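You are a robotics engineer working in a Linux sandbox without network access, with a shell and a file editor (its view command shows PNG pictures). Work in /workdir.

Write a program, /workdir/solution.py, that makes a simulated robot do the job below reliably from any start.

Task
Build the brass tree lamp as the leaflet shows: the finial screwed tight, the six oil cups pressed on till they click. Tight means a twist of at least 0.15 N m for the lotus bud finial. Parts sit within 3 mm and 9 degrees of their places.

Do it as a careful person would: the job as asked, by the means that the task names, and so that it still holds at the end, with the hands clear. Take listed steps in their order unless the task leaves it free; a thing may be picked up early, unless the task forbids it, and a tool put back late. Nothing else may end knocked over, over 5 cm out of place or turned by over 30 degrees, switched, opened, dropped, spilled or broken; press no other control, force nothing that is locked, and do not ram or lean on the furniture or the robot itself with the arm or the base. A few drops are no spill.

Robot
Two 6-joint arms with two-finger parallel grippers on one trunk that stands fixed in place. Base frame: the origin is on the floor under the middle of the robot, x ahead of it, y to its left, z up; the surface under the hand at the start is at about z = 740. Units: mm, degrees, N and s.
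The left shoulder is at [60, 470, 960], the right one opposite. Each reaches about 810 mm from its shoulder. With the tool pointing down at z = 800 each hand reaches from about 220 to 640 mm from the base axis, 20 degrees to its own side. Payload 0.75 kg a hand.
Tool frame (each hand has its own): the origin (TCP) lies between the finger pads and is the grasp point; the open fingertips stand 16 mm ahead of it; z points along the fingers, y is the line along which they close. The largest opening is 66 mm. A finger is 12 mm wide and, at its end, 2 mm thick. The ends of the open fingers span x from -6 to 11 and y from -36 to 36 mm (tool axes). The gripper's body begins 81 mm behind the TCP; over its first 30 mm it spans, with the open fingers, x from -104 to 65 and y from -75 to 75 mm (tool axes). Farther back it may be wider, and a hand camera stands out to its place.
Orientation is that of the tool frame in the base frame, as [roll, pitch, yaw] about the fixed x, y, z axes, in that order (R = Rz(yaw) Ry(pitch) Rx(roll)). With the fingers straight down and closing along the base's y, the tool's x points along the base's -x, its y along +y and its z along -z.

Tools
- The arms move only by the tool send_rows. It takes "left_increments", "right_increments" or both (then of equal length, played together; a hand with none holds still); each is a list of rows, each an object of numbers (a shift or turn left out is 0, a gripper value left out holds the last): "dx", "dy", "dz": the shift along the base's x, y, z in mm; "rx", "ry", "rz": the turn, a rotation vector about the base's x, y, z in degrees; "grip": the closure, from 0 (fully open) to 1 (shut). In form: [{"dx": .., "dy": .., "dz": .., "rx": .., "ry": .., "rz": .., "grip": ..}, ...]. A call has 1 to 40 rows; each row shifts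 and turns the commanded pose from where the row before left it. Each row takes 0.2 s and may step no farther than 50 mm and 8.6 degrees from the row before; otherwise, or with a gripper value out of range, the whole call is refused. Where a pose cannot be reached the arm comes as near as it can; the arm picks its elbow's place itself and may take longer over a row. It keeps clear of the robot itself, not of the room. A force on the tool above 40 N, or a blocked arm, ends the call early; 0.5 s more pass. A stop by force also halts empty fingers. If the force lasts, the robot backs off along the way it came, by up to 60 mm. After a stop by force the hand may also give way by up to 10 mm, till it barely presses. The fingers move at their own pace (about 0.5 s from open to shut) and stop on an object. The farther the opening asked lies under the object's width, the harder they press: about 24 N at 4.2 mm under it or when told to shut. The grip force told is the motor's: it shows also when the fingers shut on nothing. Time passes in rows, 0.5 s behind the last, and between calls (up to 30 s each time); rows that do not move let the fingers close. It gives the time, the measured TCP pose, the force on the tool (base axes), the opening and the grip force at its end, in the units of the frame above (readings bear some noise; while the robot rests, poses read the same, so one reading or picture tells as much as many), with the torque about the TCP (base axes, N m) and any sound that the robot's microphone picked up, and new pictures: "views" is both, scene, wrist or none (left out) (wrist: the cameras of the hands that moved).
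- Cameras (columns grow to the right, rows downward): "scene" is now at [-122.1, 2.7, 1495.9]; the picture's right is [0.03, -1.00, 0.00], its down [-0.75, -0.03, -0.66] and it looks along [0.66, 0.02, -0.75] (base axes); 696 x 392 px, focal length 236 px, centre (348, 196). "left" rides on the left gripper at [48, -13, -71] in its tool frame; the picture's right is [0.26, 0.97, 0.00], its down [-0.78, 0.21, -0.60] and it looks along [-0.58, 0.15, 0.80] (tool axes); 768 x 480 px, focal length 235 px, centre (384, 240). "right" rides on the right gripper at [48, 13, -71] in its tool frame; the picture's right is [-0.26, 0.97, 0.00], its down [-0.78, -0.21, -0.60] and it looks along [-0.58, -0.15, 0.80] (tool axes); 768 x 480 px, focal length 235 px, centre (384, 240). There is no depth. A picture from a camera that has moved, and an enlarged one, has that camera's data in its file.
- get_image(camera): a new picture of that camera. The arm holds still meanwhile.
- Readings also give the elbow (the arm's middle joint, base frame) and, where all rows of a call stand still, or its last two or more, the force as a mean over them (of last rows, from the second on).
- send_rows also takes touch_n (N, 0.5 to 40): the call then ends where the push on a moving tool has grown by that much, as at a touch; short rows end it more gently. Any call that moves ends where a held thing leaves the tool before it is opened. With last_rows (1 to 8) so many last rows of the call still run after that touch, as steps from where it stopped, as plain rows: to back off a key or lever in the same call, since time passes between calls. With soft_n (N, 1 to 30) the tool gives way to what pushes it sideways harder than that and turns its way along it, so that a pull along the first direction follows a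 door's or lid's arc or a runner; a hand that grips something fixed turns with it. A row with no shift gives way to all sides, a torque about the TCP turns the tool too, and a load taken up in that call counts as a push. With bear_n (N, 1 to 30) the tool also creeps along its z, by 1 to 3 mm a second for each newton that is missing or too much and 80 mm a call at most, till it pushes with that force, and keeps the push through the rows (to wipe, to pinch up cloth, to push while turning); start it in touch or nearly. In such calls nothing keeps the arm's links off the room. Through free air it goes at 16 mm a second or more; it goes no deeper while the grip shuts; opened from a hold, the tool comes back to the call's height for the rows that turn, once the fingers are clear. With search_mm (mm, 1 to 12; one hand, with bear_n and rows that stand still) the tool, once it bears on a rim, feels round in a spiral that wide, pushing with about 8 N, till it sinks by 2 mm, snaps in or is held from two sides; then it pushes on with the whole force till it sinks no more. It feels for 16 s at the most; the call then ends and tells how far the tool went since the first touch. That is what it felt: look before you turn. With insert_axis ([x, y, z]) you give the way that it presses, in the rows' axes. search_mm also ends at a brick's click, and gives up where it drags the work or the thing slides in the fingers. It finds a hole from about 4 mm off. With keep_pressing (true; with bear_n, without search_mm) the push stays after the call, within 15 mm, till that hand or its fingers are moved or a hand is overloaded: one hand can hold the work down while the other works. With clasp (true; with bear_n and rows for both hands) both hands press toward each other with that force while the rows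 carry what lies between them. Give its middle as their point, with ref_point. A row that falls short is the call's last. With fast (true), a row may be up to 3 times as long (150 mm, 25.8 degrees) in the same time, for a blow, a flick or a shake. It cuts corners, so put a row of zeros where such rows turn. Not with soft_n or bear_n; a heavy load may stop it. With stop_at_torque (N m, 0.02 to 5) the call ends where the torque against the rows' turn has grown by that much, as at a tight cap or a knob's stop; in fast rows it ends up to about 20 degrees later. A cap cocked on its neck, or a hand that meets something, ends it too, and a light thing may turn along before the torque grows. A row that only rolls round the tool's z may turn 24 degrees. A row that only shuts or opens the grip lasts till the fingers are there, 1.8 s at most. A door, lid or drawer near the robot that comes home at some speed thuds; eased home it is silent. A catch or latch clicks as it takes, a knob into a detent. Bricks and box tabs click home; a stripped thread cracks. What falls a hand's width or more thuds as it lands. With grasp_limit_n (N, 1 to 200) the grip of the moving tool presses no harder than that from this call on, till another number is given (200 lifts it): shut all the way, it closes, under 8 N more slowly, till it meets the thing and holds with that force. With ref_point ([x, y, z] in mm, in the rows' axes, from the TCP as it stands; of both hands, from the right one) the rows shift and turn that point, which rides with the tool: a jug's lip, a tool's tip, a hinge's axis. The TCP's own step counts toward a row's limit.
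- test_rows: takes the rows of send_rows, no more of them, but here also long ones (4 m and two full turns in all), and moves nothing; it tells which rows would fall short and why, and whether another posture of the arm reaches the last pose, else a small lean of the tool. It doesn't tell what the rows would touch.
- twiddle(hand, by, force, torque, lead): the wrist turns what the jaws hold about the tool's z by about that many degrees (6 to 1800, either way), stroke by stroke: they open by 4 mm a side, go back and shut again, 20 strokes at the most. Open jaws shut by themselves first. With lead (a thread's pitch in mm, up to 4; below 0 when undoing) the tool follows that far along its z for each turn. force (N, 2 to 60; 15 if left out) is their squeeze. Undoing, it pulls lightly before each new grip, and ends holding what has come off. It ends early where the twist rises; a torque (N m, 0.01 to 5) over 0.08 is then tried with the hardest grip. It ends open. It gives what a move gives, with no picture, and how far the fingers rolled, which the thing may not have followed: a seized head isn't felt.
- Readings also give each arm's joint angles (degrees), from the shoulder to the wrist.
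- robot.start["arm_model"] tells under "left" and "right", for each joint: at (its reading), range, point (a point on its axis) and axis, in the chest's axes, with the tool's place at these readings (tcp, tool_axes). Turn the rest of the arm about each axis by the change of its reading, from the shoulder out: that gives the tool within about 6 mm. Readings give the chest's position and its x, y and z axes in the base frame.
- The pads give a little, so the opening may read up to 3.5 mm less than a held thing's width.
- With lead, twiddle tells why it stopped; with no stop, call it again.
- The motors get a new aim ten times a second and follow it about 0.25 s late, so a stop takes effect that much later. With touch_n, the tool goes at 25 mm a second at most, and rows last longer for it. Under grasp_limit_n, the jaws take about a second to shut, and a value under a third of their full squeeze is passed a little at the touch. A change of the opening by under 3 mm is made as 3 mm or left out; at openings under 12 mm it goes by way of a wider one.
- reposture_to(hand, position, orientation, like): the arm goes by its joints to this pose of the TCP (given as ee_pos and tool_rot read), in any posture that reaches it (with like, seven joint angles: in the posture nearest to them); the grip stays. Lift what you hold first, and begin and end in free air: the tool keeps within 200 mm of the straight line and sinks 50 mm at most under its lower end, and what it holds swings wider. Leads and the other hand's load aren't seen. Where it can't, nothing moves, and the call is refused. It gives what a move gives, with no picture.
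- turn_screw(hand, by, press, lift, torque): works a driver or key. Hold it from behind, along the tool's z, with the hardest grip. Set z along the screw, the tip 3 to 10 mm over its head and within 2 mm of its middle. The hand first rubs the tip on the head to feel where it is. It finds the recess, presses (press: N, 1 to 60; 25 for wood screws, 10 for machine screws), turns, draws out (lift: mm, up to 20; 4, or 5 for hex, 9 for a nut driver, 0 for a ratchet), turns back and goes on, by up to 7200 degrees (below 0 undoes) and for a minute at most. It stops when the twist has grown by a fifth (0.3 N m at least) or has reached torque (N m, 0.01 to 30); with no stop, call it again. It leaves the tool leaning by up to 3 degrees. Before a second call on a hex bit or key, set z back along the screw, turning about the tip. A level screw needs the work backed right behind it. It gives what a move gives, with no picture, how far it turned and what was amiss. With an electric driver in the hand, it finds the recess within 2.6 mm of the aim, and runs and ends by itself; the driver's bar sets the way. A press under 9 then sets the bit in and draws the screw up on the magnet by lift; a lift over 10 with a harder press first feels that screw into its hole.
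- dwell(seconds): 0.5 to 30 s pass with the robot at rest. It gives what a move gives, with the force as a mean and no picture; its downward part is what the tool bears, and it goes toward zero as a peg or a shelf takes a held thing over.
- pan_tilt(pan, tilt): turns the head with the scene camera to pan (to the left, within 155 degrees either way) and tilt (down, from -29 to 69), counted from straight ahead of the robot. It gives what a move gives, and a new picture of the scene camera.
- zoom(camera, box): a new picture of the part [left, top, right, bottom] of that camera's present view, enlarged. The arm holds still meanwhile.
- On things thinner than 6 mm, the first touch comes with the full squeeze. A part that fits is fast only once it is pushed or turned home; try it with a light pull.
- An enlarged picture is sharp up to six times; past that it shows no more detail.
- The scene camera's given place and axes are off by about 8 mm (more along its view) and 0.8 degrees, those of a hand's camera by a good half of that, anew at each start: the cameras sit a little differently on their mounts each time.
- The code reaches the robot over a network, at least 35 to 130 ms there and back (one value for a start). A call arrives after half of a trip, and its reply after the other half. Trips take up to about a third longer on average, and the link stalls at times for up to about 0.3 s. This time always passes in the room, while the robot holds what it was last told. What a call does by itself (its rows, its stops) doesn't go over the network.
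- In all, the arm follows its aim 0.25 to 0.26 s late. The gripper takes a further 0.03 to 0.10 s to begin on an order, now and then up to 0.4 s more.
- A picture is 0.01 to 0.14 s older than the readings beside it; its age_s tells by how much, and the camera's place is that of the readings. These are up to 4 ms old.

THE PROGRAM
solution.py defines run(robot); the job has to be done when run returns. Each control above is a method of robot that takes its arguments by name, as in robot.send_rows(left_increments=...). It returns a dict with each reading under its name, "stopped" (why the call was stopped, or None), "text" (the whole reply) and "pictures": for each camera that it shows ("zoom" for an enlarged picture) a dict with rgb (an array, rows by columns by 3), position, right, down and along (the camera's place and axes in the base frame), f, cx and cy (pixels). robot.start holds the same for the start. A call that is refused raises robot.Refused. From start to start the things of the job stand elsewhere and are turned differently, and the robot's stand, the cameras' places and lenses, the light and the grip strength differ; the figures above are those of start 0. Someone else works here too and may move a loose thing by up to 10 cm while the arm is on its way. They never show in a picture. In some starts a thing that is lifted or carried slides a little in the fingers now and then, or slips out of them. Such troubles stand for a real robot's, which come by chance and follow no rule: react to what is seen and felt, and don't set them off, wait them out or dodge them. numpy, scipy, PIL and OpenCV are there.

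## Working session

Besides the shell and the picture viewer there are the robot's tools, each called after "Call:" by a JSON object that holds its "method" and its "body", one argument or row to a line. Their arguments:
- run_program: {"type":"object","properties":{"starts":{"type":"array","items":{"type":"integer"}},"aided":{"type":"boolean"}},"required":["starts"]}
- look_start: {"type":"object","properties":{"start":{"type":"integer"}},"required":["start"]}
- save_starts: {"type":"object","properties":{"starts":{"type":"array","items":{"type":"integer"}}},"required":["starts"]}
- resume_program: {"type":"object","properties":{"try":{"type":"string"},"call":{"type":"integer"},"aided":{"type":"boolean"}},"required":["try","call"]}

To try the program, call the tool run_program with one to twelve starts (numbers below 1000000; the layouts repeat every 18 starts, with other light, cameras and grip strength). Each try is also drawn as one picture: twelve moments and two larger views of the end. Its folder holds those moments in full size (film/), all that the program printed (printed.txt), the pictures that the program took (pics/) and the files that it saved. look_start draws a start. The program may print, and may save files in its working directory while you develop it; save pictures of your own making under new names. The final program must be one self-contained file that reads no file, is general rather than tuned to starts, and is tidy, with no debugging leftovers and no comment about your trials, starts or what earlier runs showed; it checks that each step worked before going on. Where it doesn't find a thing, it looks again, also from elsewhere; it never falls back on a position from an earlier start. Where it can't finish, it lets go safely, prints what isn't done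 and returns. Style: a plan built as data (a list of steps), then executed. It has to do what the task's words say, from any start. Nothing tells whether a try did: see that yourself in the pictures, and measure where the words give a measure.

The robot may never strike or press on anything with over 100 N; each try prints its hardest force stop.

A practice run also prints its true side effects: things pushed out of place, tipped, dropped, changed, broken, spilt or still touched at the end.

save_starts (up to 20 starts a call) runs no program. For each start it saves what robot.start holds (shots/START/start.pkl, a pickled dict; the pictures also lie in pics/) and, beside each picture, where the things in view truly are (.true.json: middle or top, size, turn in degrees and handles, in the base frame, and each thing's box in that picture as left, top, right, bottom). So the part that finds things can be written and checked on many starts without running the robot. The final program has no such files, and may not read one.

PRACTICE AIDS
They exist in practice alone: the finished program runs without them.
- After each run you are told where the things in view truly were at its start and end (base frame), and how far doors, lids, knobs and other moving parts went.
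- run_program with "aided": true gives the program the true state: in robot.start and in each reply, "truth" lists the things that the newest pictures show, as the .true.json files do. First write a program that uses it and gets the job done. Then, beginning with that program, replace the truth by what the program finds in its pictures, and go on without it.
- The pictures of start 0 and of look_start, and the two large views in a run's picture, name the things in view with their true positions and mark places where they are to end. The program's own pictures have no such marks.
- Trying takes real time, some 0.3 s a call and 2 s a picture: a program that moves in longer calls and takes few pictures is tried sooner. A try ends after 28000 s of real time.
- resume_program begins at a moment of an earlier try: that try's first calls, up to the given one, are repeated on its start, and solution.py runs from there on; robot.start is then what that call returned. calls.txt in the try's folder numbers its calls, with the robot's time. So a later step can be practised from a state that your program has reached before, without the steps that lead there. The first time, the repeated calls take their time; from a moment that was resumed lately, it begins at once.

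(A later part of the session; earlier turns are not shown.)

```bash
cd /workdir; cat src/k_assembly.py src/l_plan.py
```

```text
# ---------------------------------------------------------------- putting parts on the lamp

def plan_seating(shop, hand, seat):
    """The best way to seat the part as the hand now holds it."""
    space, load = shop.space(hand, shop.things()), shop.loads[hand]
    option = min(seat_option(space, seat, frame @ inverse(load.frame)) for frame in seat.frames())
    if option.cost == np.inf:
        raise Trouble(f"the {seat.kind} can't be seated as it is held")
    return option


def load_doubt(shop, hand):
    """The pads keep a part centred and square; it may have slid and pivoted between them."""
    return doubt([2.0, 0.7, 2.0], [0.5, 2.5, 0.5], shop.rig.tool(hand)[:3, :3])


def find_load(shop, hand, views):
    """Looks for the held part as it was taken, and else where it may have slid or pivoted to."""
    tool, held = shop.rig.tool(hand), shop.held(hand)

    def fitted(pivot, sunk):
        frame = shifted(turned(held.frame, tool[:3, 1] * pivot, apply(tool, PAD)), -Z * sunk)
        return Fit([(Thing(held.kind, frame), load_doubt(shop, hand))], views, shop.things(), (4, 2.5, 1.5, 1),
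                   least=BACKED)

    fit = fitted(0, 0)
    if DEBUG: print('   find',held.kind,round(fit.support,2),fit.sought,fit.values[:6].round(1))
    if fit.support < 0.45:
        best = max(starmap(fitted, product((0, -10, 10, -22, 22), (-4, 0, 4, 8))), key=lambda fit: fit.support)
        if DEBUG: print('   refind',round(best.support,2),(best.thing.middle-held.middle).round(1),round(best.thing.tilt-held.tilt))
        fit = best if best.support > fit.support + 0.1 else fit
    shop.loads[hand] = Thing(held.kind, inverse(tool) @ fit.thing.frame)
    if fit.support < 0.25 or fit.thing.tilt > 9:
        raise Trouble(f"the {held.kind} has shifted in the fingers")
    return fit.thing


def sight_load_on_rod(shop, hand):
    """Measures how the held part stands to the rod."""
    held, depth = shop.held(hand), 60 if shop.lamp.bare_from < ROD_SHOULDER - 20 else 115
    views = shop.close_ups(np.array([held.middle, apply(shop.lamp.frame, Z * (ROD_TOP - depth))]),
                           min(held.shape.radius, 70) + 5)
    if DEBUG: [snap(shop.rig,f'{shop.rig.robot._n}_{v.camera}',v,things=[(held.kind,held.frame)]) for v in views]
    held = find_load(shop, hand, views)
    fit = shop.fit_lamp(views, (4, 2.5, 1.5, 1.0), shop.rod_marks(views, hiding=[held]), [(held, load_doubt(shop, hand))])
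    if DEBUG: print('   load',held.kind,round(fit.support,2),np.sqrt(np.diag(fit.covariance))[:12].round(1))
    shop.loads[hand] = Thing(held.kind, inverse(shop.rig.tool(hand)) @ fit.thing.frame)


def lower(shop, hand, tool, step):
    """Brings the held part down the rod to a pose of the tool, swaying and turning it where it catches."""
    rig, kind = shop.rig, shop.loads[hand].kind
    lag = rig.slide(hand, tool, step, touching=True, rest=2)[2]
    for size in (1.0, 1.7):
        if lag > 6:
            if DEBUG: print('   wiggle',kind,size,lag)
            low, centre = shifted(tool, Z * max(lag - 8, 0)), shop.held(hand).middle
            sways = [shifted(turned(low, size * (heading(-phase) + 4 * Z * heading(phase / 2)[1]), centre),
                             1.5 * size * heading(phase)) for phase in range(0, 721, 45)]
            rig.move({hand: [shop.posture(hand, sway) for sway in sways]}, touching=True)
            lag = rig.slide(hand, tool, step, touching=True, rest=2)[2]
    if lag > 6:
        raise Trouble(f"the {kind} sticks on the rod")


def thread(shop, step):
    """Fetches a part and lowers it down the rod."""
    rig, height = shop.rig, step.place[2]
    seat = Seat(step.kind, shop.lamp.frame @ pose(step.place, turn(Z * step.yaw)),
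                ROD_TOP - height, max(ROD_SHOULDER - 25 - height, 0))
    hand = fetch(shop, seat)
    option = plan_seating(shop, hand, seat)
    place = inverse(shop.lamp.frame) @ option.tool @ shop.loads[hand].frame

    def tool_at(height):
        return shifted(shop.lamp.frame @ place @ inverse(shop.loads[hand].frame), Z * height)

    shop.go(hand, shop.posture(hand, tool_at(seat.rise + HOVER)))
    for height in (HOVER - 4, 3):
        rig.settle(hand, tool_at(seat.rise + height), 1.5 if height > 3 else 0.7)
        check_grip(shop, hand)
        sight_load_on_rod(shop, hand)
    rig.settle(hand, tool_at(seat.rise + 1), 0.7)
    last = option.above + 1 if step.kind != "finial" else -2
    heights = [seat.rise - down for down in (10, 20, 29, *range(55, 200, 35)) if seat.rise - down > last + 4]
    for height in heights + [last]:
        lower(shop, hand, tool_at(height), 4.0 if height > seat.rise - 35 else 9.0)
    rig.grip(hand, GRIPS[seat.kind].opening)
    shop.loads[hand] = None
    rig.slide(hand, withdrawn(rig.tool(hand)))
    shop.go_home(hand)


def fit_in_place(shop, part, views):
    """Fits a part of the lamp by itself, to tell whether it is there and how high it sits."""
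    others = shop.loose + [shop.lamp.placed(other_part) for other_part in shop.lamp.parts if other_part is not part]
    guess = (shop.lamp.placed(part), doubt([1, 1, 3], [1, 1, 3 if part.kind != "top bowl" else 30]))
    fit = Fit([guess], views, others, (4, 2.5, 1.5, 1), least=BACKED)
    if DEBUG: print('   placed',part.kind,round(fit.support,2),fit.sought,fit.values[:6].round(1));[snap(shop.rig,f'{shop.rig.robot._n}_{v.camera}',v,things=[(part.kind,guess[0].frame)],check=1) for v in views]
    return fit


def is_on_rod(shop, step):
    """Whether the part's outline is seen in its place, and the rod's is not."""
    lamp, part, height = shop.lamp, step.part(), step.place[2]
    before = list(lamp.parts)
    lamp.parts += [part] * (step.kind not in PEG_REACH)  # it would hide some of the lamp
    try:
        views = shop.check_lamp()
    finally:
        lamp.parts = before
    support = fit_in_place(shop, part, views).support
    bare = bareness(lamp.frame, height + 2, height + (24 if step.kind == "bead" else 15), views)
    if DEBUG: print('   bare',round(bare,2),'score',round(support-bare/10,2))
    if support - bare / 10 < 0.24:
        return False
    lamp.parts.append(part)
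    if lamp.arms():
        shop.fit_arms(views)
    return True


# ---------------------------------------------------------------- steadying the lamp

FORK = 24  # the fingers' opening round the dish of an arm that they keep from turning


def plan_steadying(shop, hand, busy):
    """A way to put the fingers round the end of an arm, clear of the postures that the other hand is busy in."""
    space = Space(shop.rig.arms[hand].chain, hand,
                  shop.things() + [body for q in busy for body in shop.rig.bodies(other(hand), q)], shop.furniture)
    return min(Option(cost + 200 / PEG_REACH[arm.kind] + space.strain([tool, withdrawn(tool)], GRIPS["peg"].opening),
                      hand, tool, 0)
               for arm in shop.lamp.arms() for side in (1, -1) for cost, tool in dish_grasps(shop.lamp.placed(arm), side))


@contextmanager
def steadied(shop, option):
    """Meanwhile one hand keeps the lamp from turning; it doesn't clamp the arm, as that would load the stack.

    Gives the path that brings this hand back to its place, from which its joints slowly creep away."""
    rig, hand, tool = shop.rig, option.hand, option.tool
    if option.cost == np.inf:
        yield {}
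        return
    rig.grip(hand, GRIPS["peg"].opening)
    shop.go(hand, shop.posture(hand, withdrawn(tool)))
    rig.settle(hand, between(tool, withdrawn(tool), 2)[0], 2.0)
    rig.settle(hand, tool, 1.5)
    rig.grip(hand, FORK)
    if DEBUG: print('  steady',hand,shop.posture(hand,tool),angle(tool[:3,2],-Z),tool[:3,3],(rig.tool(hand)-tool)[:3,3],rig.arms[hand].width)
    try:
        yield {hand: [shop.posture(hand, tool)]}
    finally:
        if DEBUG: print('  steadied',(rig.tool(hand)-tool)[:3,3],rig.arms[hand].width)
        rig.grip(hand, GRIPS["peg"].opening)
        rig.slide(hand, withdrawn(tool), 8.0)


# ---------------------------------------------------------------- screwing the finial on

STROKE_STEP, PITCH = 7.5, 1.0
LIGHT_GRIP, FULL_GRIP = 10, 200
TIGHT, TIGHT_ENOUGH = 0.2, 0.15  # N m: the twist that two strokes are to reach, and the least that will do


def plan_strokes(space, frame):
    """Cost and tool poses of the best stroke in which the fingers swing clockwise round the finial."""
    opening, count, candidates = GRIPS["finial"].opening, round(360 / STROKE_STEP), []
    for lean in (40, 50, 60):
        tools = [spun(frame, -STROKE_STEP * step) @ hold("finial", lean) for step in range(count)]
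        costs = [space.strain([tool], opening) for tool in tools]
        candidates += [(max((costs * 2)[first:first + size]) + (14 - size) / 3, (tools * 2)[first:first + size])
                       for first in range(count) for size in (14, 11, 8)]
    return next((candidate for candidate in sorted(candidates, key=lambda candidate: candidate[0])
                 if candidate[0] == np.inf or space.strain(candidate[1], opening) < np.inf))


def stroke(shop, hand, tools, steadying, height, squeeze):
    """Swings the fingers round the finial and back; returns the torque (N m) read at the end of the swing.

    squeeze: with how many newtons they hold it on the way; with none, the torque is the joints' own friction."""
    rig, grip = shop.rig, GRIPS["finial"]
    rig.settle(hand, shifted(tools[0], Z * height), 1.0, 3)
    if squeeze and abs(rig.grip(hand, 0, grasp_limit_n=squeeze) - grip.width) > 3:
        raise Trouble("the finial is not properly in the fingers")
    reply = rig.play({hand: [shop.posture(hand, shifted(tool, Z * (height - 1.5))) for tool in tools[1:]]},
                     touching=True, rest=2)
    if DEBUG: fin(rig,extra=(round(height,1),squeeze,reply[hand+'_gripper_force'],reply[hand+'_ft_torque'][2],(rig.tool(hand)-tools[-1])[:3,3].round(1),reply.get('heard'),reply['stopped'] and reply['stopped'][:60],[(rig.tool(h)-rig.arms[h].chain.forward(p[0]))[:3,3].round(1) for h,p in steadying.items()]))
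    rig.grip(hand, grip.opening, grasp_limit_n=FULL_GRIP)
    reached = np.argmin([length(turn_between(rig.tool(hand), tool)) for tool in tools])
    rig.move({hand: [shop.posture(hand, shifted(tool, Z * height)) for tool in tools[reached::-1]], **steadying})
    return reply[hand + "_ft_torque"][2]


def tighten(shop, step):
    """Runs the finial down with a light grip, then turns it with the full grip till the twist is there."""
    rig, finial = shop.rig, shop.lamp.part("finial")
    spaces, plans = shop.spaces([thing for thing in shop.things() if thing.kind != "finial"]), []
    for hand in HANDS:
        cost, tools = plan_strokes(spaces[hand], shop.lamp.frame @ pose(step.place))
        if cost < np.inf:
            busy = [shop.posture(hand, tool) for tool in (tools[0], tools[len(tools) // 2], tools[-1])]
            steadying = plan_steadying(shop, other(hand), busy)
            plans.append((cost + min(steadying.cost, 30) / 3, hand, tools, steadying))
    if not plans:
        raise Trouble("neither hand can swing round the finial")
    _, hand, tools, steadying = min(plans, key=lambda plan: plan[0])
    height, advance = finial.frame[2, 3] - step.place[2], 0.93 * PITCH * STROKE_STEP * (len(tools) - 1) / 360
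    if DEBUG: print('  tighten',[(p[0],p[1],len(p[2]),p[3].cost) for p in plans],height)
    with steadied(shop, steadying) as staying:
        swing = partial(stroke, shop, hand, tools, staying)
        rig.grip(hand, GRIPS["finial"].opening)
        shop.go(hand, shop.posture(hand, withdrawn(shifted(tools[0], Z * height))))
        while height > 0:
            swing(height, LIGHT_GRIP)
            height -= advance
            finial.frame = pose(step.place + Z * max(height, 0))
        friction, twists = np.mean([swing(0, None) for _ in range(2)]), []
        while len(twists) < 5 or len(twists) < 12 and sorted(twists)[-2] < TIGHT:
            twists.append(swing(0, FULL_GRIP) - friction)
        shop.lamp.twist = max(shop.lamp.twist, sorted(twists)[-2])
        if DEBUG: print('  twists',round(friction,2),np.round(twists,2))
        rig.slide(hand, withdrawn(tools[0]))
    shop.go_homes()


def is_tight(shop, step):
    """Whether the twist was felt, and the finial is seen to be all the way down."""
    finial = shop.lamp.part("finial")
    fit = fit_in_place(shop, finial, shop.check_lamp())
    finial.frame = shifted(finial.frame, Z * fit.values[2])
    return shop.lamp.twist >= TIGHT_ENOUGH and fit.support > 0.3 and finial.frame[2, 3] < step.place[2] + 2


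# ---------------------------------------------------------------- pressing the cups on

PEG_HEIGHT = 9.0
PEG_SEARCH = ((0, 0, 0), (-2.2, 0, 0), (2.2, 0, 0), (-4.2, 0, 0), (4.2, 0, 0), (0, 2.2, 0), (0, -2.2, 0))
FLAT_LEAN, FINGER_EDGE = 80, np.array([12, 0, -6])  # the lean at which the fingers' edges lie level; a point of them


def sight_load_on_peg(shop, hand, peg, leeway):
    """Measures how the held cup stands to its peg, which may be off by about the leeway."""
    held = shop.held(hand)
    views = shop.close_ups(np.array([held.middle, peg.middle]), 24)
    if DEBUG: [snap(shop.rig,f'{shop.rig.robot._n}_{v.camera}',v,things=[('peg',peg.frame),('cup',held.frame)]) for v in views]
    held = find_load(shop, hand, views)
    others = [thing for thing in shop.things() if thing.shape.distances(apply(inverse(thing.frame), [peg.middle])).min() > 6]
    fit = Fit([(peg, doubt([leeway] * 3, [0.01] * 3)), (held, load_doubt(shop, hand))], views, others, (4, 2.5, 1.5, 1, 1), least=BACKED)
    if DEBUG: print('  sight',[v.camera for v in views],fit.found.round(),fit.sought,fit.values[:12].round(1),np.sqrt(np.diag(fit.covariance))[:12].round(1))
    peg.frame = fit.things[0].frame
    shop.loads[hand] = Thing(held.kind, inverse(shop.rig.tool(hand)) @ fit.thing.frame)


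def drops_on_peg(rig, hand, tool):
    """Lowers the held cup toward a pose of the tool; where it comes to stand on the peg, lifts it off again."""
    rig.settle(hand, shifted(tool, Z * (PEG_HEIGHT + 2)), 0.7)
    for height in (6, 2, -1, -4):
        stands = height + rig.slide(hand, shifted(tool, Z * height), 1.5, touching=True, rest=2)[2]
        if DEBUG: print('   peg',height,round(stands,1))
        if stands < 3:
            return True
        if stands > 8 and height < 0:
            break
    rig.slide(hand, shifted(tool, Z * (PEG_HEIGHT + 5)), 4.0, touching=True)
    return False


def set_on_peg(shop, step):
    """Fetches a cup and sets it on its peg."""
    rig, peg = shop.rig, shop.lamp.placed(shop.lamp.peg(step.place))
    seat = Seat("cup", peg.frame, PEG_HEIGHT, 0)
    hand = fetch(shop, seat)
    rig.heard = ""
    option = plan_seating(shop, hand, seat)
    axes = (option.tool @ shop.loads[hand].frame)[:3, :3]

    def tool_at(height):
        return pose(peg.frame[:3, 3] + Z * height, axes) @ inverse(shop.loads[hand].frame)

    shop.go(hand, shop.posture(hand, tool_at(seat.rise + HOVER)))
    for height, leeway in ((HOVER - 4, 1.7), (4, 1.0)):
        rig.settle(hand, tool_at(seat.rise + height), 0.8 * leeway)
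        check_grip(shop, hand)
        sight_load_on_peg(shop, hand, peg, leeway)
    ahead = turn(Z * bearing(option.tool[:3, 2]))
    if not any(drops_on_peg(rig, hand, shifted(tool_at(0), ahead @ offset)) for offset in PEG_SEARCH):
        raise Trouble("the cup does not go on its peg")
    rig.grip(hand, GRIPS["cup"].opening)
    shop.loads[hand] = None
    rig.slide(hand, withdrawn(rig.tool(hand)))


def is_on_peg(shop, step):
    cup = Thing("cup", shop.lamp.peg(step.place).frame)
    fit = fit_in_place(shop, cup, shop.close_ups(shop.lamp.placed(cup).middle[None], 34))
    if fit.support < 0.4:
        recover(shop)
        shop.check_lamp()
        return False
    shop.lamp.parts.append(cup)
    return True


def plan_pressing(spaces, cup):
    """The best way to lay the edge of the shut fingers level across the rim of a cup."""
    rim = apply(cup.frame, Z * cup.shape.height)
    tools = [pose(rim - axes @ FINGER_EDGE, axes)
             for axes in (tool_axes(azimuth, FLAT_LEAN) for azimuth in range(0, 360, 3))]
    return min(Option(spaces[hand].strain([tool, shifted(tool, Z * 12)], 0), hand, tool, 0)
               for hand in HANDS for tool in tools)


def press_home(shop, step):
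    """Presses a cup down by its rim, ever harder and rocking it through the upright, till it clicks."""
    rig, cup = shop.rig, shop.lamp.placed(shop.lamp.parts[-1])
    if "snap" in rig.heard:
        return shop.go_homes()
    things = [thing for thing in shop.things() if length(thing.middle - cup.middle) > 1]
    cost, hand, tool, _ = plan_pressing(shop.spaces(things, SLACK), cup)
    if cost == np.inf:
        raise Trouble("no hand can get at the cup's rim")
    if DEBUG: print('  press',hand,cost,angle(-tool[:3,2],Z),shop.posture(hand,tool))
    shop.go_home(other(hand))
    rig.grip(hand, 0)
    shop.go(hand, shop.posture(hand, shifted(tool, Z * 12)))
    rig.settle(hand, shifted(tool, Z * 6), 1.5)
    rig.slide(hand, shifted(tool, -Z), 2.0, touching=True)
    for push, rock in ((12, 0), (20, 0), (26, 0), (26, 4), (26, -4), (34, 0), (34, 4), (34, -4)):
        rocked = turned(tool, tool[:3, 1] * rock, apply(tool, FINGER_EDGE))
        reply = rig.play({hand: rig.line(hand, rocked)}, push=push, rest=3)
        if DEBUG: cupt(rig,cup.middle,(push,rock,(rig.tool(hand)-rocked)[:3,3].round(1),turn_between(rocked,rig.tool(hand)).round(1),reply[hand+'_force'],rig.heard,reply['stopped']))
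        if "snap" in rig.heard or reply["stopped"] or rig.tool(hand)[2, 3] < tool[2, 3] - 8:
            break
    rig.move({hand: [rig.joints(hand)]}, touching=True)
    rig.slide(hand, shifted(tool, Z * 14), 6.0)
    shop.go_home(hand)


def has_clicked(shop, step):
    """Whether the click was heard, and the cup is seen to be in its place."""
    fit = fit_in_place(shop, shop.lamp.parts[-1], shop.check_lamp())
    return "snap" in shop.rig.heard and fit.support > 0.3


# ---------------------------------------------------------------- getting ready

def set_up(shop, step):
    shop.set_up()


def is_found(shop, step):
    """Whether the lamp's foot and rod are made out from close by."""
    if shop.lamp:
        shop.sight_lamp(45)
        shop.lamp.first_frame = shop.lamp.frame
    return bool(shop.lamp)


def foreseen(frame, until):
    """The lamp as it will stand when a step of the plan begins."""
    lamp = Lamp(frame)
    lamp.parts += [step.part() for step in PLAN[:PLAN.index(until)] if step.skill in (THREAD, SET_ON_PEG)]
    return lamp


def trouble_with_cups(shop, frame):
    """How awkward the cups will be to press if the lamp stands at a pose."""
    return sum(min(plan_pressing(shop.spaces(lamp.things()), lamp.placed(step.part())).cost, 20)
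               for step in PLAN if step.skill is SET_ON_PEG for lamp in [foreseen(frame, step)])


def twist_rod(shop, by):
    """Turns the foot by its rod, taking some of its weight meanwhile."""
    rig, frame, opening = shop.rig, shop.lamp.frame, GRIPS["rod"].opening
    spaces, options = shop.spaces([thing for thing in shop.things() if thing.kind != "rod"]), []
    for hand, lean, face in product(HANDS, (25, 40, 55, 70), range(0, 360, 90)):
        tools = [spun(frame, face + part) @ hold("rod", lean) for part in np.linspace(0, by + 3 * np.sign(by), 8)]
        cost = spaces[hand].strain([withdrawn(tools[0]), tools[0], tools[-1], withdrawn(tools[-1])], opening)
        options.append(Option(cost, hand, tools, 0))
    cost, hand, tools, _ = min(options)
    if cost == np.inf:
        return
    shop.go(hand, shop.posture(hand, withdrawn(tools[0])))
    shop.sight_lamp(0)
    if length((shop.lamp.frame - frame)[:3, 3]) > 4:
        raise Trouble("the foot is not where it was")
    rig.settle(hand, tools[0])
    if abs(rig.grip(hand, 0) - GRIPS["rod"].width) > 4:
        raise Trouble("the rod is not properly in the fingers")
    rig.move({hand: [shop.posture(hand, shifted(tool, Z * 1.5)) for tool in tools]}, push=-4, rest=2)
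    if DEBUG: print('   twisted',by,(rig.tool(hand)-tools[-1])[:3,3],turn_between(tools[-1],rig.tool(hand)),rig.arms[hand].width)
    rig.slide(hand, tools[-1], touching=True)
    rig.grip(hand, opening)
    shop.lamp.frame = spun(frame, by / 2)
    rig.slide(hand, withdrawn(tools[-1]))
    shop.go_home(hand)


def turn_foot(shop, step):
    """Turns the foot a little, if a cup's place would else be hard to reach behind the lamp."""
    first = shop.lamp.first_frame
    goal = min((0, 12, -12, 22, -22), key=lambda by: trouble_with_cups(shop, spun(first, by)) + abs(by) / 12)
    if DEBUG: print('  turn',goal)
    for _ in range(3):
        rest = goal - turn_between(first, shop.lamp.frame)[2]
        if abs(rest) > 5:
            twist_rod(shop, rest)
            shop.sight_lamp(25)


def stands_free(shop, step):
    """Whether the foot is seen to stand there; the job is tried however far it has followed."""
    return bool(shop.check_lamp())


def in_the_way(shop):
    """The loose parts that could not be taken once the lamp has grown, each with what will then be round it."""
    for thing in shop.loose:
        step = [step for step in PLAN if step.kind == thing.kind and step.skill in (THREAD, SET_ON_PEG)][-1]
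        lamp = foreseen(shop.lamp.frame, step)
        later = [other_thing for other_thing in shop.loose if other_thing.kind not in (part.kind for part in lamp.parts)]
        things = lamp.things() + [other_thing for other_thing in later if other_thing is not thing]
        if not table_options(shop.spaces(things), thing, all_grasps(thing.grasp)):
            yield thing, lamp


def way_out(shop, thing, lamp):
    others = shop.things(but=thing)
    return relay(shop, others + lamp.things(), thing, thing.side_rest if thing.tilt > 45 else 0,
                 any_options(shop.spaces(others), thing), easy_grasps(thing.kind))


def make_room(shop, step):
    """Moves loose parts out from where the lamp's arms will be over them."""
    for thing, lamp in list(in_the_way(shop)):
        plan = thing in shop.loose and way_out(shop, thing, lamp)
        for _ in range(3):
            if plan is None and thing.kind in PEG_REACH and drag(shop, thing):
                thing = shop.look_for(thing.kind)[0]
                plan = way_out(shop, thing, lamp)
        if DEBUG: print('  room',thing.kind,thing.middle.round(),plan and plan.via.middle.round())
        if plan:
            take(shop, thing, plan.take)
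            put_down(shop, plan.take.hand, [plan.via])
            shop.go_home(plan.take.hand)


def survey_table(shop, step):
    """Whether all that was moved lies where it will be in reach."""
    shop.refresh()
    return not shop.mishap


# ---------------------------------------------------------------- after a mishap

def disengage(shop, hand):
    """Gets a hand out into free air, with its part if it still holds that."""
    rig, tool = shop.rig, shop.rig.tool(hand)
    if shop.loads[hand] and not holds(shop, hand):
        shop.loads[hand] = None
    if shop.loads[hand]:
        place = apply(inverse(shop.lamp.frame), shop.held(hand).frame[:3, 3])
        rise = ROD_TOP + 2 * HOVER - place[2] if length(place[:2]) < 15 else 25 if tool[2, 3] < MAT + 260 else 0
        rig.slide(hand, shifted(tool, Z * max(rise, 0)), 6.0, touching=True)
        return
    space = shop.space(hand, shop.things())
    if space.gap(rig.joints(hand), rig.arms[hand].width) < 16:
        width = rig.grip(hand, min(rig.arms[hand].width + 16, OPEN), grasp_limit_n=FULL_GRIP)
        ways = (withdrawn(tool), backed(tool, 45), shifted(tool, -45 * tool[:3, 2]), shifted(tool, Z * 45))
        free = [way for way in ways if space.strain(between(tool, way, 3), width, least=2) < np.inf]
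        rig.slide(hand, max(free, key=lambda way: space.gap(shop.posture(hand, way), width), default=ways[1]), 8.0)


def recover(shop):
    """Frees both hands, leaves what they hold on the mat and takes them home."""
    for _ in range(3):
        try:
            for hand in HANDS:
                disengage(shop, hand)
            for hand in sorted(HANDS, key=lambda hand: bool(shop.loads[hand])):
                if shop.loads[hand]:
                    load = shop.loads[hand]
                    put_down(shop, hand, (place for rest in (0, load.side_rest) for place in islice(
                        free_places(shop, load.kind, rest, shop.things(), [hand]), 150)))
                shop.go_home(hand)
            return
        except SETBACKS as trouble:
            if DEBUG: traceback.print_exc(limit=-3,file=_log)
            print("While clearing up:", trouble)


# ---------------------------------------------------------------- the plan

Skill = namedtuple("Skill", "words act check")
FIND = Skill("find the {} and the parts", set_up, is_found)
TURN_FOOT = Skill("turn the {} within reach", turn_foot, stands_free)
MAKE_ROOM = Skill("make room round the {}", make_room, survey_table)
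THREAD = Skill("put the {} on the rod", thread, is_on_rod)
TIGHTEN = Skill("screw the {} tight", tighten, is_tight)
SET_ON_PEG = Skill("set a {} on its peg", set_on_peg, is_on_peg)
PRESS_HOME = Skill("press the {} till it clicks", press_home, has_clicked)


class Step(namedtuple("Step", "skill kind place yaw", defaults=((0, 0, 0), 0))):
    """place: of the part's underside in the lamp's frame, whose x points about to the robot's left."""

    def part(self):
        return Thing(self.kind, pose(self.place, turn(Z * self.yaw)))

    def __str__(self):
        return f"{self.skill.words.format(self.kind)} at {self.place}"


CUP_PLACES = ((0, -79.5, 134), (55.5, 0, 176), (-55.5, 0, 176), (0, 79.5, 134), (103.5, 0, 92), (-103.5, 0, 92))
PLAN = [
    Step(FIND, "foot"),
    Step(TURN_FOOT, "foot"),
    Step(MAKE_ROOM, "foot"),
    Step(THREAD, "drip plate", (0, 0, 32)),
    Step(MAKE_ROOM, "foot"),
    Step(THREAD, "bead", (0, 0, 50)),
    Step(THREAD, "long arm", (0, 0, 76)),
    Step(THREAD, "bead", (0, 0, 92)),
    Step(THREAD, "middle arm", (0, 0, 118), yaw=90),
    Step(THREAD, "bead", (0, 0, 134)),
    Step(THREAD, "short arm", (0, 0, 160)),
    Step(THREAD, "bead", (0, 0, 176)),
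    Step(THREAD, "top bowl", (0, 0, 202)),
    Step(THREAD, "finial", (0, 0, 224)),
    Step(TIGHTEN, "finial", (0, 0, 218)),
    *(Step(skill, "cup", place) for place in CUP_PLACES for skill in (SET_ON_PEG, PRESS_HOME)),
]
ATTEMPTS = 6


def carry_out(shop, step):
    """Tries a step till its check bears it out; returns whether it did."""
    for _ in range(ATTEMPTS):
        shop.mishap = False
        for action in (step.skill.act, step.skill.check):
            try:
                if action(shop, step):
                    return True
            except SETBACKS as trouble:
                print(f"Trouble ({step}): {trouble}")
                if DEBUG: traceback.print_exc(limit=-3,file=_log)
                shop.mishap = True
                recover(shop)
    return False


def run(robot):
    shop = Workshop(robot)
    for index, step in enumerate(PLAN):
        if not carry_out(shop, step):
            recover(shop)
            print("Not done:", "; ".join(map(str, PLAN[index:])))
            return
    print("The lamp is built.")
```

```bash
cd /workdir; cat src/h_planning.py src/j_skills.py
```

```text
# ---------------------------------------------------------------- planning

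FAR = 35.0  # gaps wider than this are not told apart
FURNITURE = [block((0, 1200), (-900, 900), (600, TABLE)), block((-300, 205), (-700, 700), (700, 845))]  # table, stand
Grip = namedtuple("Grip", "height width opening")  # where a part is held, its width there, the fingers' opening
GRIPS = {"drip plate": Grip(15.5, 23.4, 42), "top bowl": Grip(15, 22.4, 35), "bead": Grip(14, 26.8, 43),
         "cup": Grip(23, 37, 53), "finial": Grip(19, 26.6, 43), "rod": Grip(185, 9, 36), "peg": Grip(1, 20, 38),
         "hub": Grip(9.5, 24, 42), **dict.fromkeys(PEG_REACH, Grip(13.5, 24, 42))}
ROLLING = ("bead", "cup", "finial")
STANDOFF = 55.0  # how far from a part the hand stops to look
SLACK = 3.0  # how far a step that is under way may eat into the margins that its plan kept
HOVER = 14.0  # how far above the rod or a peg a part stops to be lined up


class Option(namedtuple("Option", "cost hand tool above")):
    """A way to take or leave a part; above: how far the tool stays over the usual height."""

    def __lt__(self, other):
        return self.cost < other.cost


class Seat(namedtuple("Seat", "kind frame rise slide")):
    """Where a part goes; it is put on from rise above, and may slide the last way by itself."""

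    def frames(self):
        spins = (0, 180) if self.kind in PEG_REACH else range(0, 360, 5 if self.kind == "cup" else 15)
        return [spun(self.frame, spin) for spin in spins]


class Space:
    """What one arm has to keep clear of; slack: how far it may eat into the margins that plans keep."""

    def __init__(self, chain, hand, things, furniture, slack=0.0):
        self.chain, self.hand, self.furniture, self.slack = chain, hand, furniture, slack
        self.points = np.concatenate([thing.points() for thing in things] + [np.zeros((1, 3))])
        self.high = self.points[self.points[:, 2] > MAT + 40]

    def room(self, body):
        """The gap round a body; the furniture's flat faces count as a little farther off."""
        local = apply(inverse(body.frame), self.points)
        near = local[np.all((local > body.shape.low - FAR) & (local < body.shape.high + FAR), axis=1)]
        return min(body.shape.distances(near).min(initial=FAR), self.furniture.distances(body.points()).min() + 5)

    def gap(self, q, width, load=None):
        """The gap round the forearm, the gripper and its load (a thing in the tool's frame)."""
        elbow, wrist, tool = self.chain.links(q)
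        along, offsets = unit(wrist - elbow), self.high - elbow
        offsets -= np.clip(offsets @ along, 0, FOREARM)[:, None] * along
        gap = min(np.linalg.norm(offsets, axis=1).min(initial=99) - LINK_RADIUS,
                  self.room(Thing("gripper", tool, gripper(self.hand, round(width)))))
        return min(gap, self.room(Thing(load.kind, tool @ load.frame))) if load else gap

    def free(self, start, end, width, load, margin):
        """Whether the straight way in joint space keeps a margin, or near its ends as much as they do."""
        reach = np.abs(end - start) @ np.radians([600, 550, 450, 220, 260, 150]) * 0.6 + 1e-6
        first, last = self.gap(start, width, load), self.gap(end, width, load)
        done, gap = 0.0, first
        while done < reach:
            need = min(margin, first - 2 + 0.1 * done, last - 2 + 0.1 * (reach - done))
            if gap < need:
                return False
            done += max(gap - need, 8) + 4
            gap = self.gap(start + (end - start) * min(done / reach, 1), width, load)
        return True

    def route(self, start, end, width, load, margin):
        """Corners of a free way between two postures, the end included; None if there is none."""
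        if self.free(start, end, width, load, margin):
            return [end]
        random, nodes = np.random.default_rng(0), [start, end]
        for spread in np.repeat([10, 18, 28], 90):
            q = start + (end - start) * np.clip(random.uniform(-0.3, 1.3), 0, 1) + random.normal(0, spread, 6)
            q[1] -= abs(random.normal(0, spread / 2))
            if len(nodes) < 70 and self.chain.spare(q) > 0 and self.gap(q, width, load) > margin + 3:
                nodes.append(q)
        nodes = np.array(nodes)
        costs = np.linalg.norm((nodes[:, None] - nodes) * [1, 1, 1, 0.5, 0.5, 0.4], axis=2) + 8
        checked = set()
        while True:
            totals, onward = dijkstra(costs, indices=1, return_predecessors=True)
            if np.isinf(totals[0]):
                return None
            way = [0]
            while way[-1] != 1:
                way.append(onward[way[-1]])
            for a, b in zip(way, way[1:]):
                if (a, b) not in checked and not self.free(nodes[a], nodes[b], width, load, margin):
                    costs[a, b] = costs[b, a] = 0
                    break
                checked.add((a, b))
            else:
                return list(nodes[way[1:]])

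    def strain(self, tools, width, load=None, least=4.0):
        """How awkward a sequence of tool poses is; infinite where it can't be done."""
        postures = []
        for tool in tools:
            postures.append(self.chain.posture(tool, self.slack))
            if postures[-1] is None:
                return np.inf
        postures, gap = np.array(postures), FAR
        if np.abs(np.diff(postures, axis=0)).max(initial=0) > 50:
            return np.inf
        for q in postures:
            gap = min(gap, self.gap(q, width, load))
            if gap < least - self.slack / 2:
                return np.inf
        return (11 / gap) ** 1.5 + (15 / postures[:, 4].min()) ** 2 + (32 / postures[:, 2].min()) ** 4 \
            + (np.abs(postures[:, [3, 5]]).max() / 150) ** 2 + max(3 - min(map(self.chain.spare, postures)), 0) / 4


def hold(kind, lean):
    """The tool's pose in the frame of a part that it holds at a lean from the part's axis."""
    axes, short = (tool_axes(90, lean), 15) if kind == "hub" else (tool_axes(0, lean), 0)  # short of the hub's tubes
    return pose(Z * GRIPS[kind].height - axes @ (PAD + Z * short), axes)


@lru_cache(maxsize=None)
def leans(kind):
    """The leans at which the open gripper fits round a part."""
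    if kind == "hub":
        return [side * lean for lean in range(40, 171, 10) for side in (1, -1)]
    fingers = gripper("left", GRIPS[kind].opening)
    fitting = [lean for lean in range(-40, 141, 5) if fingers.distances(
        apply(inverse(hold(kind, lean)), SHAPES[kind].points)).min() > (0.5 if SHAPES[kind].dish else 5)]
    return [lean for lean in fitting if lean % 10 == 0 or lean + 5 not in fitting or lean - 5 not in fitting]


def all_grasps(kind):
    return [(hand, lean) for hand in HANDS for lean in leans(kind)]


def easy_grasps(kind):
    """The grasps with which an upright part can go almost anywhere, with their costs."""
    return {(hand, lean): Option(abs(lean) / 30, hand, None, 0) for hand, lean in all_grasps(kind) if 30 <= lean <= 60}


def alike(thing):
    """The poses of a part that look the same as its own."""
    frames = [thing.frame]
    if thing.kind == "bead" and thing.tilt > 45:
        frames.append(turned(thing.frame, thing.frame[:3, 0] * 180, thing.middle))
    for frame in frames:
        if thing.kind in PEG_REACH:
            spins = (0, 180)
        else:
            spins = bearing(frame[2, :3]) + np.array([0, 180]) if thing.tilt % 155 > 25 else np.arange(0, 360, 15)
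        for spin in spins:
            yield spun(frame, spin)


def grasps(thing, lean, swivels):
    """The tool poses that hold a part at a lean with the fingers closing about level, swivelled about the vertical."""
    return [turned(frame @ hold(thing.grasp, lean), Z * swivel, apply(frame, Z * GRIPS[thing.grasp].height))
            for frame in alike(thing) for swivel in swivels]


def dish_grasps(arm, side):
    """The tool poses with the fingers on either side of the dish at one end of an arm, each with a cost."""
    dish = arm.frame @ pose([side * PEG_REACH[arm.kind], 0, 16])
    return [(abs(swivel) / 40, spun(dish, spin + swivel) @ hold("peg", lean))
            for swivel, spin, lean in product((0, 20, -20, 40, -40), (0, 180), (20, 35, 50, 65, -25))]


def backed(tool, distance):
    """A tool pose some way back along the way in, which runs between the fingers and the vertical."""
    return shifted(tool, unit(1.2 * Z - tool[:3, 2]) * distance)


def withdrawn(tool):
    """A tool pose from which the open fingers are clear of what they held on the lamp."""
    return shifted(tool, -45 * unit(tool[:3, 2] * [1, 1, 0.4]))


def table_options(spaces, thing, allowed, heights=(0, 3.5, 6.5), swivels=(0,)):
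    """For each hand and lean, the least awkward way to take a part up from the table."""
    options = {}
    for raised in heights:
        for hand, lean in allowed:
            for tool in grasps(thing, lean, swivels):
                tool = shifted(tool, Z * raised)
                cost = raised / 2 + spaces[hand].strain([backed(tool, far) for far in (0, 18, STANDOFF)],
                                                        GRIPS[thing.kind].opening, least=4 if raised else 6)
                if cost < options.get((hand, lean), (np.inf,))[0]:
                    options[hand, lean] = Option(cost, hand, tool, raised)
        if len(options) >= 3:
            break
    return options


def any_options(spaces, thing):
    """Ways to take a part up at all: if need be askew, so that the pads turn it, or by the corners of its hub."""
    for swivel in (0, 15, 25) + (45,) * (thing.grasp in PEG_REACH):
        options = table_options(spaces, thing, all_grasps(thing.grasp), swivels={swivel, -swivel})
        if options:
            break
    return options


def leave_option(space, load, place):
    """The least awkward way to put a load (a thing in the tool's frame) down at a place."""
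    return min(Option(space.strain([backed(tool, far) for far in (0, 18, STANDOFF)], GRIPS[load.kind].opening),
                      space.hand, tool, 0) for tool in (frame @ inverse(load.frame) for frame in alike(place)))


def seat_option(space, seat, tool):
    """How awkward it is to bring a part down to its seat with the tool ending at a pose, or at the lowest
    height above that where there is room; from there the part has to slide down the rod by itself."""
    opening, best = GRIPS[seat.kind].opening, Option(np.inf, space.hand, tool, 0)
    cost = space.strain([shifted(tool, Z * (seat.rise + HOVER))], opening)
    for height in np.linspace(seat.rise, 0, int(seat.rise / 16) + 2):
        here = shifted(tool, Z * height)
        cost = max(cost, space.strain([here], opening)) if cost < np.inf else cost
        if cost == np.inf:
            break
        if height <= seat.slide and cost + height / 25 < best.cost \
                and space.strain([here, withdrawn(here)], opening) < np.inf:
            best = Option(cost + height / 25, space.hand, tool, height)
    return best


def seat_options(spaces, seat, allowed):
    """For each hand and lean, the least awkward way to seat a part."""
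    options = {}
    for hand, lean in allowed:
        best = min(seat_option(spaces[hand], seat, frame @ hold(seat.kind, lean)) for frame in seat.frames())
        if best.cost < np.inf:
            options[hand, lean] = best
    return options


# ---------------------------------------------------------------- taking parts up and putting them down

AWKWARD = 7.0  # by how much a plan may cost more than the best seating before a change of grasp is thought of


class Fetch(namedtuple("Fetch", "cost thing take via")):
    """How a part is taken; via: where it is put down to be taken anew, or None."""

    def __lt__(self, other):
        return self.cost < other.cost


def following(tool, old, new):
    """A tool pose, moved along with a part; a round part's spin doesn't count."""
    rotation = turn_between(old.frame, new.frame) if old.kind in PEG_REACH \
        else np.degrees(np.cross(old.frame[:3, 2], new.frame[:3, 2]))
    return shifted(turned(tool, rotation, old.middle), new.middle - old.middle)


def look_alikes(thing):
    """Kinds of parts, each with its axes, that a part may have been mistaken for."""
    if thing.kind in ROLLING:
        return [(kind, axes) for kind in ROLLING for turns in ways_to_lie(kind) for axes in turns]
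    return [(thing.kind, tipped(thing.kind, bearing(thing.frame[:3, 0]), rest)) for rest in thing.shape.rests]


def look_closely(shop, thing):
    """Refines where a loose part lies; if it isn't there as believed, takes note of what is seen instead."""
    others = shop.things(but=thing)
    views = shop.close_ups(thing.middle[None], thing.shape.radius + 14)
    if DEBUG: [snap(shop.rig,f'{shop.rig.robot._n}_{v.camera}',v,things=[(thing.kind,thing.frame)]) for v in views]
    fit = rest_fit(thing, views, others, shop.mat)
    if DEBUG: print('   closely',thing.kind,[v.camera for v in views],fit.thing.middle.round(1),(fit.thing.middle-thing.middle).round(1),round(fit.thing.tilt,1),round(fit.support,2),fit.sought,round(fit.merit))
    if 0.15 < fit.support < 0.62:
        rival = max((rest_fit(Thing(kind, shop.mat.lay(SHAPES[kind], fit.thing.middle, axes)), views, others, shop.mat)
                     for kind, axes in look_alikes(fit.thing)), key=lambda fit: fit.merit)
        if DEBUG: print('   rival',rival.thing.kind,round(rival.thing.tilt),round(rival.support,2),round(rival.merit))
        if rival.merit > 1.2 * fit.merit and rival.support > 0.5:
            shop.loose[shop.loose.index(thing)] = rival.thing
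            raise Trouble(f"what was taken for a {thing.kind} looks different from close by")
    if fit.support < 0.4:
        shop.loose.remove(thing)
        raise Trouble(f"the {thing.kind} is not where it was")
    thing.frame = fit.thing.frame


def squared_up(load):
    """A part's pose in the tool's frame, once the pads have centred it between them."""
    axis = load.frame[:3, 2]
    frame = turned(load.frame, np.degrees(np.cross(axis, axis * [1, 0, 1])), load.middle)
    if load.kind in PEG_REACH and abs(frame[1, 0]) < 0.55:
        frame = turned(frame, np.degrees(np.cross(frame[:3, 0], frame[:3, 0] * [1, 0, 1])), load.middle)
    return Thing(load.kind, shifted(frame, -Y * apply(frame, Z * GRIPS[load.kind].height)[1]))


def holds(shop, hand):
    load = shop.loads[hand]
    by_corners = load.kind in PEG_REACH and abs(load.frame[1, 0]) > 0.55
    return -5 < shop.rig.arms[hand].width - GRIPS[load.kind].width < (12 if by_corners else 3)


def check_grip(shop, hand):
    if not holds(shop, hand):
        raise Trouble(f"the {shop.loads[hand].kind} is not properly in the fingers")


def close_in(shop, thing, option, opening):
    """Brings the open fingers round a loose part, looking at it twice on the way; returns the tool's pose."""
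    rig, hand, tool, believed = shop.rig, option.hand, option.tool, Thing(thing.kind, thing.frame)
    shop.go_home(other(hand))
    shop.go(hand, shop.posture(hand, backed(tool, STANDOFF)))
    rig.grip(hand, opening)
    for far in (STANDOFF, 18):
        rig.settle(hand, backed(tool, far), 3.0)
        look_closely(shop, thing)
        tool = following(option.tool, believed, thing)
    rig.settle(hand, backed(tool, 7), 1.5)
    rig.settle(hand, tool, 1.0)
    shop.loose.remove(thing)
    return tool


def take(shop, thing, option):
    rig, hand = shop.rig, option.hand
    tool = close_in(shop, thing, option, GRIPS[thing.kind].opening)
    shop.loads[hand] = squared_up(Thing(thing.kind, inverse(rig.tool(hand)) @ thing.frame))
    rig.grip(hand, 0)
    if DEBUG: print('   gripped',rig.arms[hand].width,(inverse(rig.tool(hand)) @ thing.frame-shop.loads[hand].frame)[:3,3])
    check_grip(shop, hand)
    rig.slide(hand, shifted(tool, Z * 20), 6.0, rest=0)
    rig.slide(hand, shifted(backed(tool, STANDOFF), Z * 10))
    check_grip(shop, hand)


def free_places(shop, kind, rest, others, hands):
    """Poses in which a part can be left on the mat; those with room round them and in easy reach come first."""
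    mat, shape = shop.mat, SHAPES[kind]
    taken = KDTree(np.concatenate([thing.points() for thing in others + shop.blind()])[:, :2])
    yaws = range(0, 360, 30) if rest else range(0, 180, 20) if kind in PEG_REACH else [0]
    spots = table_points(15.0, MAT).reshape(-1, 3)
    spots = spots[(mat.inset(spots) > 20) & (taken.query(spots[:, :2])[0] > 35)]
    reach = np.max([np.linalg.norm((spots - shop.rig.arms[hand].chain.shoulder)[:, :2], axis=1) for hand in hands], axis=0)
    places, overhang = [], 0.7 * PEG_REACH.get(kind, 10)
    for yaw in yaws:
        axes = tipped(kind, yaw, rest)
        flat = ((shape.corners - shape.middle) @ axes.T)[:, :2]
        outlines = spots[:, None, :2] + flat[np.unique((flat / 8).round(), axis=0, return_index=True)[1]]
        room = np.minimum(taken.query(outlines)[0].min(axis=1), 3 * (mat.inset(outlines).min(axis=1) + overhang))
        merit = np.minimum(room, 60) + np.minimum(mat.inset(spots), 80) / 6 - np.maximum(np.abs(reach - 480) - 60, 0) / 4
        places += [(worth, yaw, spot, axes) for worth, gap, spot in zip(merit, room, spots) if gap > 14]
    given = []
    for _, yaw, spot, axes in sorted(places, key=lambda place: -place[0]):
        if all(yaw != other_yaw or length(spot - other_spot) > (50 if len(yaws) > 1 else 25) for other_yaw, other_spot in given):
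            given.append((yaw, spot))
            yield Thing(kind, mat.lay(shape, spot, axes))


def best_few(options):
    """Keys of each hand's least awkward options, at leans that differ."""
    keys = []
    for hand, lean in sorted(options, key=options.get):
        others = [other_lean for other_hand, other_lean in keys if other_hand == hand]
        if len(others) < 4 and all(abs(lean - other_lean) >= 15 for other_lean in others):
            keys.append((hand, lean))
    return keys


def relay(shop, others, thing, rest, takes, goals):
    """A way to put a part down among others so that it can be taken up again with one of the goals' grasps."""
    spaces = shop.spaces(others)
    takes = {(hand, lean): option for (hand, lean), option in takes.items() if abs(abs(lean) - rest) < 65}
    firsts, seconds, found = best_few(takes), best_few(goals), []
    hands = {hand for hand, _ in firsts[:1] + seconds[:1]}
    places = free_places(shop, thing.kind, rest, others, hands) if firsts and seconds else []
    loads = {key: squared_up(Thing(thing.kind, inverse(takes[key].tool) @ thing.frame)) for key in firsts}
    for place in islice(places, 250):
        gets = table_options(spaces, place, seconds, [0])
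        if gets:
            onward = min(gets[key].cost + goals[key].cost for key in gets)
            best = min(Fetch(takes[key].cost + leave_option(spaces[key[0]], loads[key], place).cost + onward,
                             thing, takes[key], place) for key in firsts)
            found += [best] * int(best.cost < np.inf)
        if len(found) == 5:
            break
    return min(found, default=None)


def change_of_grasp(shop, thing, seats):
    """A way to put a part down so that it can then be taken for its seat, or at least lies more upright."""
    others = shop.things(but=thing)
    takes, stages = any_options(shop.spaces(others), thing), [(0, seats)]
    if thing.tilt > 45:
        easy = easy_grasps(thing.kind)
        stages += [(0, easy) if thing.grasp == "hub" else (thing.side_rest, seats), (thing.side_rest, easy)]
    return next(filter(None, (relay(shop, others, thing, rest, takes, goals) for rest, goals in stages)), None)


def choose(shop, seat):
    """Which loose part of the seat's kind to take, how, and where to put it down if it has to be taken anew."""
    seats, plans = seat_options(shop.spaces(shop.lamp.things()), seat, all_grasps(seat.kind)), []
    candidates = sorted((thing for thing in shop.loose if thing.kind == seat.kind and seats),
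                        key=lambda thing: length(thing.middle - seat.frame[:3, 3]))
    for thing in candidates:
        takes = table_options(shop.spaces(shop.things(but=thing)), thing, seats) if thing.grasp == thing.kind else {}
        if DEBUG: print('  choose',thing.kind,thing.middle.round(),{k[0][0]+str(k[1]):(round(takes[k].cost,1),round(seats[k].cost,1),round(seats[k].above)) for k in takes})
        plans += [Fetch(takes[key].cost + 1.5 * seats[key].cost, thing, takes[key], None) for key in takes]
        if plans and min(plans).cost < 1.5 * min(seats.values()).cost + AWKWARD:
            return min(plans)
    for thing in candidates:
        plan = change_of_grasp(shop, thing, seats)
        if plan:
            if DEBUG: print('  relay',thing.kind,thing.middle.round(),plan.take.hand,round(plan.cost,1),plan.via.middle.round(),round(plan.via.tilt),round(bearing(plan.via.frame[:3,0])))
            return min(plans + [plan._replace(cost=plan.cost + 2)])
    return min(plans, default=None)


def put_down(shop, hand, places):
    """Leaves the held part at the first of some places that the hand can get to."""
    rig, load = shop.rig, shop.loads[hand]
    space = shop.space(hand, shop.things())
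    for place in places:
        option = leave_option(space, load, place)
        if option.cost < np.inf:
            break
    else:
        raise Trouble(f"there is no place to put the {load.kind} down")
    shop.go(hand, shop.posture(hand, shifted(backed(option.tool, STANDOFF), Z * 5)))
    rig.slide(hand, shifted(option.tool, Z * 20))
    rig.settle(hand, shifted(option.tool, Z * 6), 2.0)
    check_grip(shop, hand)
    rig.slide(hand, shifted(option.tool, -Z), 3.0, touching=True, rest=2)
    shop.loose.append(Thing(load.kind, shop.mat.lay(load.shape, shop.held(hand).middle, place.frame[:3, :3])))
    shop.loads[hand] = None
    rig.grip(hand, GRIPS[load.kind].opening)
    rig.slide(hand, backed(option.tool, STANDOFF))


def pulled(frame, peg, pull, swing, share=1.0):
    """A pose, moved along with an arm whose peg is pulled some way and swung about the vertical."""
    return shifted(turned(frame, Z * swing * share, peg), pull * share)


def plan_dragging(shop, arm):
    """A grasp of one of an arm's ends, and a pull after which its hub can be taken."""
    others, pulls = shop.things(but=arm), []
    spaces, taken = shop.spaces(others), KDTree(np.concatenate([thing.points() for thing in others])[:, :2])

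    def strain(hand, tools):
        way = [backed(tools[0], STANDOFF), *tools, backed(tools[-1], STANDOFF)]
        return spaces[hand].strain(way, GRIPS["peg"].opening, least=5)

    takes = {side: sorted(Option(cost + strain(hand, [tool]), hand, tool, 0)
                          for cost, tool in dish_grasps(arm, side) for hand in HANDS)[:12] for side in (1, -1)}
    for side, azimuth, far, swing in product([side for side in takes if takes[side][0].cost < 9], range(0, 360, 15),
                                             (25, 45, 70, 100, 130, 160), (0, 30, -30, 60, -60)):
        move = (apply(arm.frame, [side * PEG_REACH[arm.kind], 0, 16]), far * heading(azimuth), swing)
        way = [Thing(arm.kind, pulled(arm.frame, *move, share)) for share in np.linspace(0.15, 1, 8)]
        room = [taken.query(thing.corners()[::4, :2])[0].min() for thing in way]
        if min(room) > 6 and shop.mat.inset(way[-1].middle) > 14:
            pulls.append((30 / min(room) + 90 / room[-1] + far / 100 + abs(swing) / 60, len(pulls), side, move, way[-1]))
    for _, _, side, move, end in sorted(pulls)[:400]:
        if len(table_options(spaces, end, all_grasps(arm.kind), [0])) > 2:
            for option in takes[side]:
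                if strain(option.hand, [pulled(option.tool, *move, share) for share in np.linspace(0, 1, 5)]) < 8:
                    return option, move
    return None, None


def drag(shop, arm):
    """Pulls an arm whose hub no hand can get at to a better place by one of its ends; returns whether it could."""
    rig, (option, move) = shop.rig, plan_dragging(shop, arm)
    if not option:
        return False
    if DEBUG: print('  drag',option.hand,move)
    end = pulled(close_in(shop, arm, option, GRIPS["peg"].opening), *move)
    rig.grip(option.hand, 0)
    rig.slide(option.hand, shifted(end, Z), 6.0, touching=True)
    rig.grip(option.hand, GRIPS["peg"].opening)
    rig.slide(option.hand, backed(end, STANDOFF))
    shop.go_home(option.hand)
    return True


def fetch(shop, seat):
    """Returns the hand that holds a part for the seat, after as many changes of grasp as that takes."""
    for hand in HANDS:
        if shop.loads[hand] and shop.loads[hand].kind == seat.kind:
            return hand
    for _ in range(5):
        things = shop.look_for(seat.kind)
        plan = choose(shop, seat)
        if not plan and seat.kind in PEG_REACH and drag(shop, things[0]):
            continue
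        if not plan:
            break
        take(shop, plan.thing, plan.take)
        if not plan.via:
            return plan.take.hand
        put_down(shop, plan.take.hand, [plan.via])
        shop.go_home(plan.take.hand)
    shop.loose = [thing for thing in shop.loose if thing.kind != seat.kind]  # to be looked for anew
    raise Trouble(f"no {seat.kind} can be brought to its place")
```

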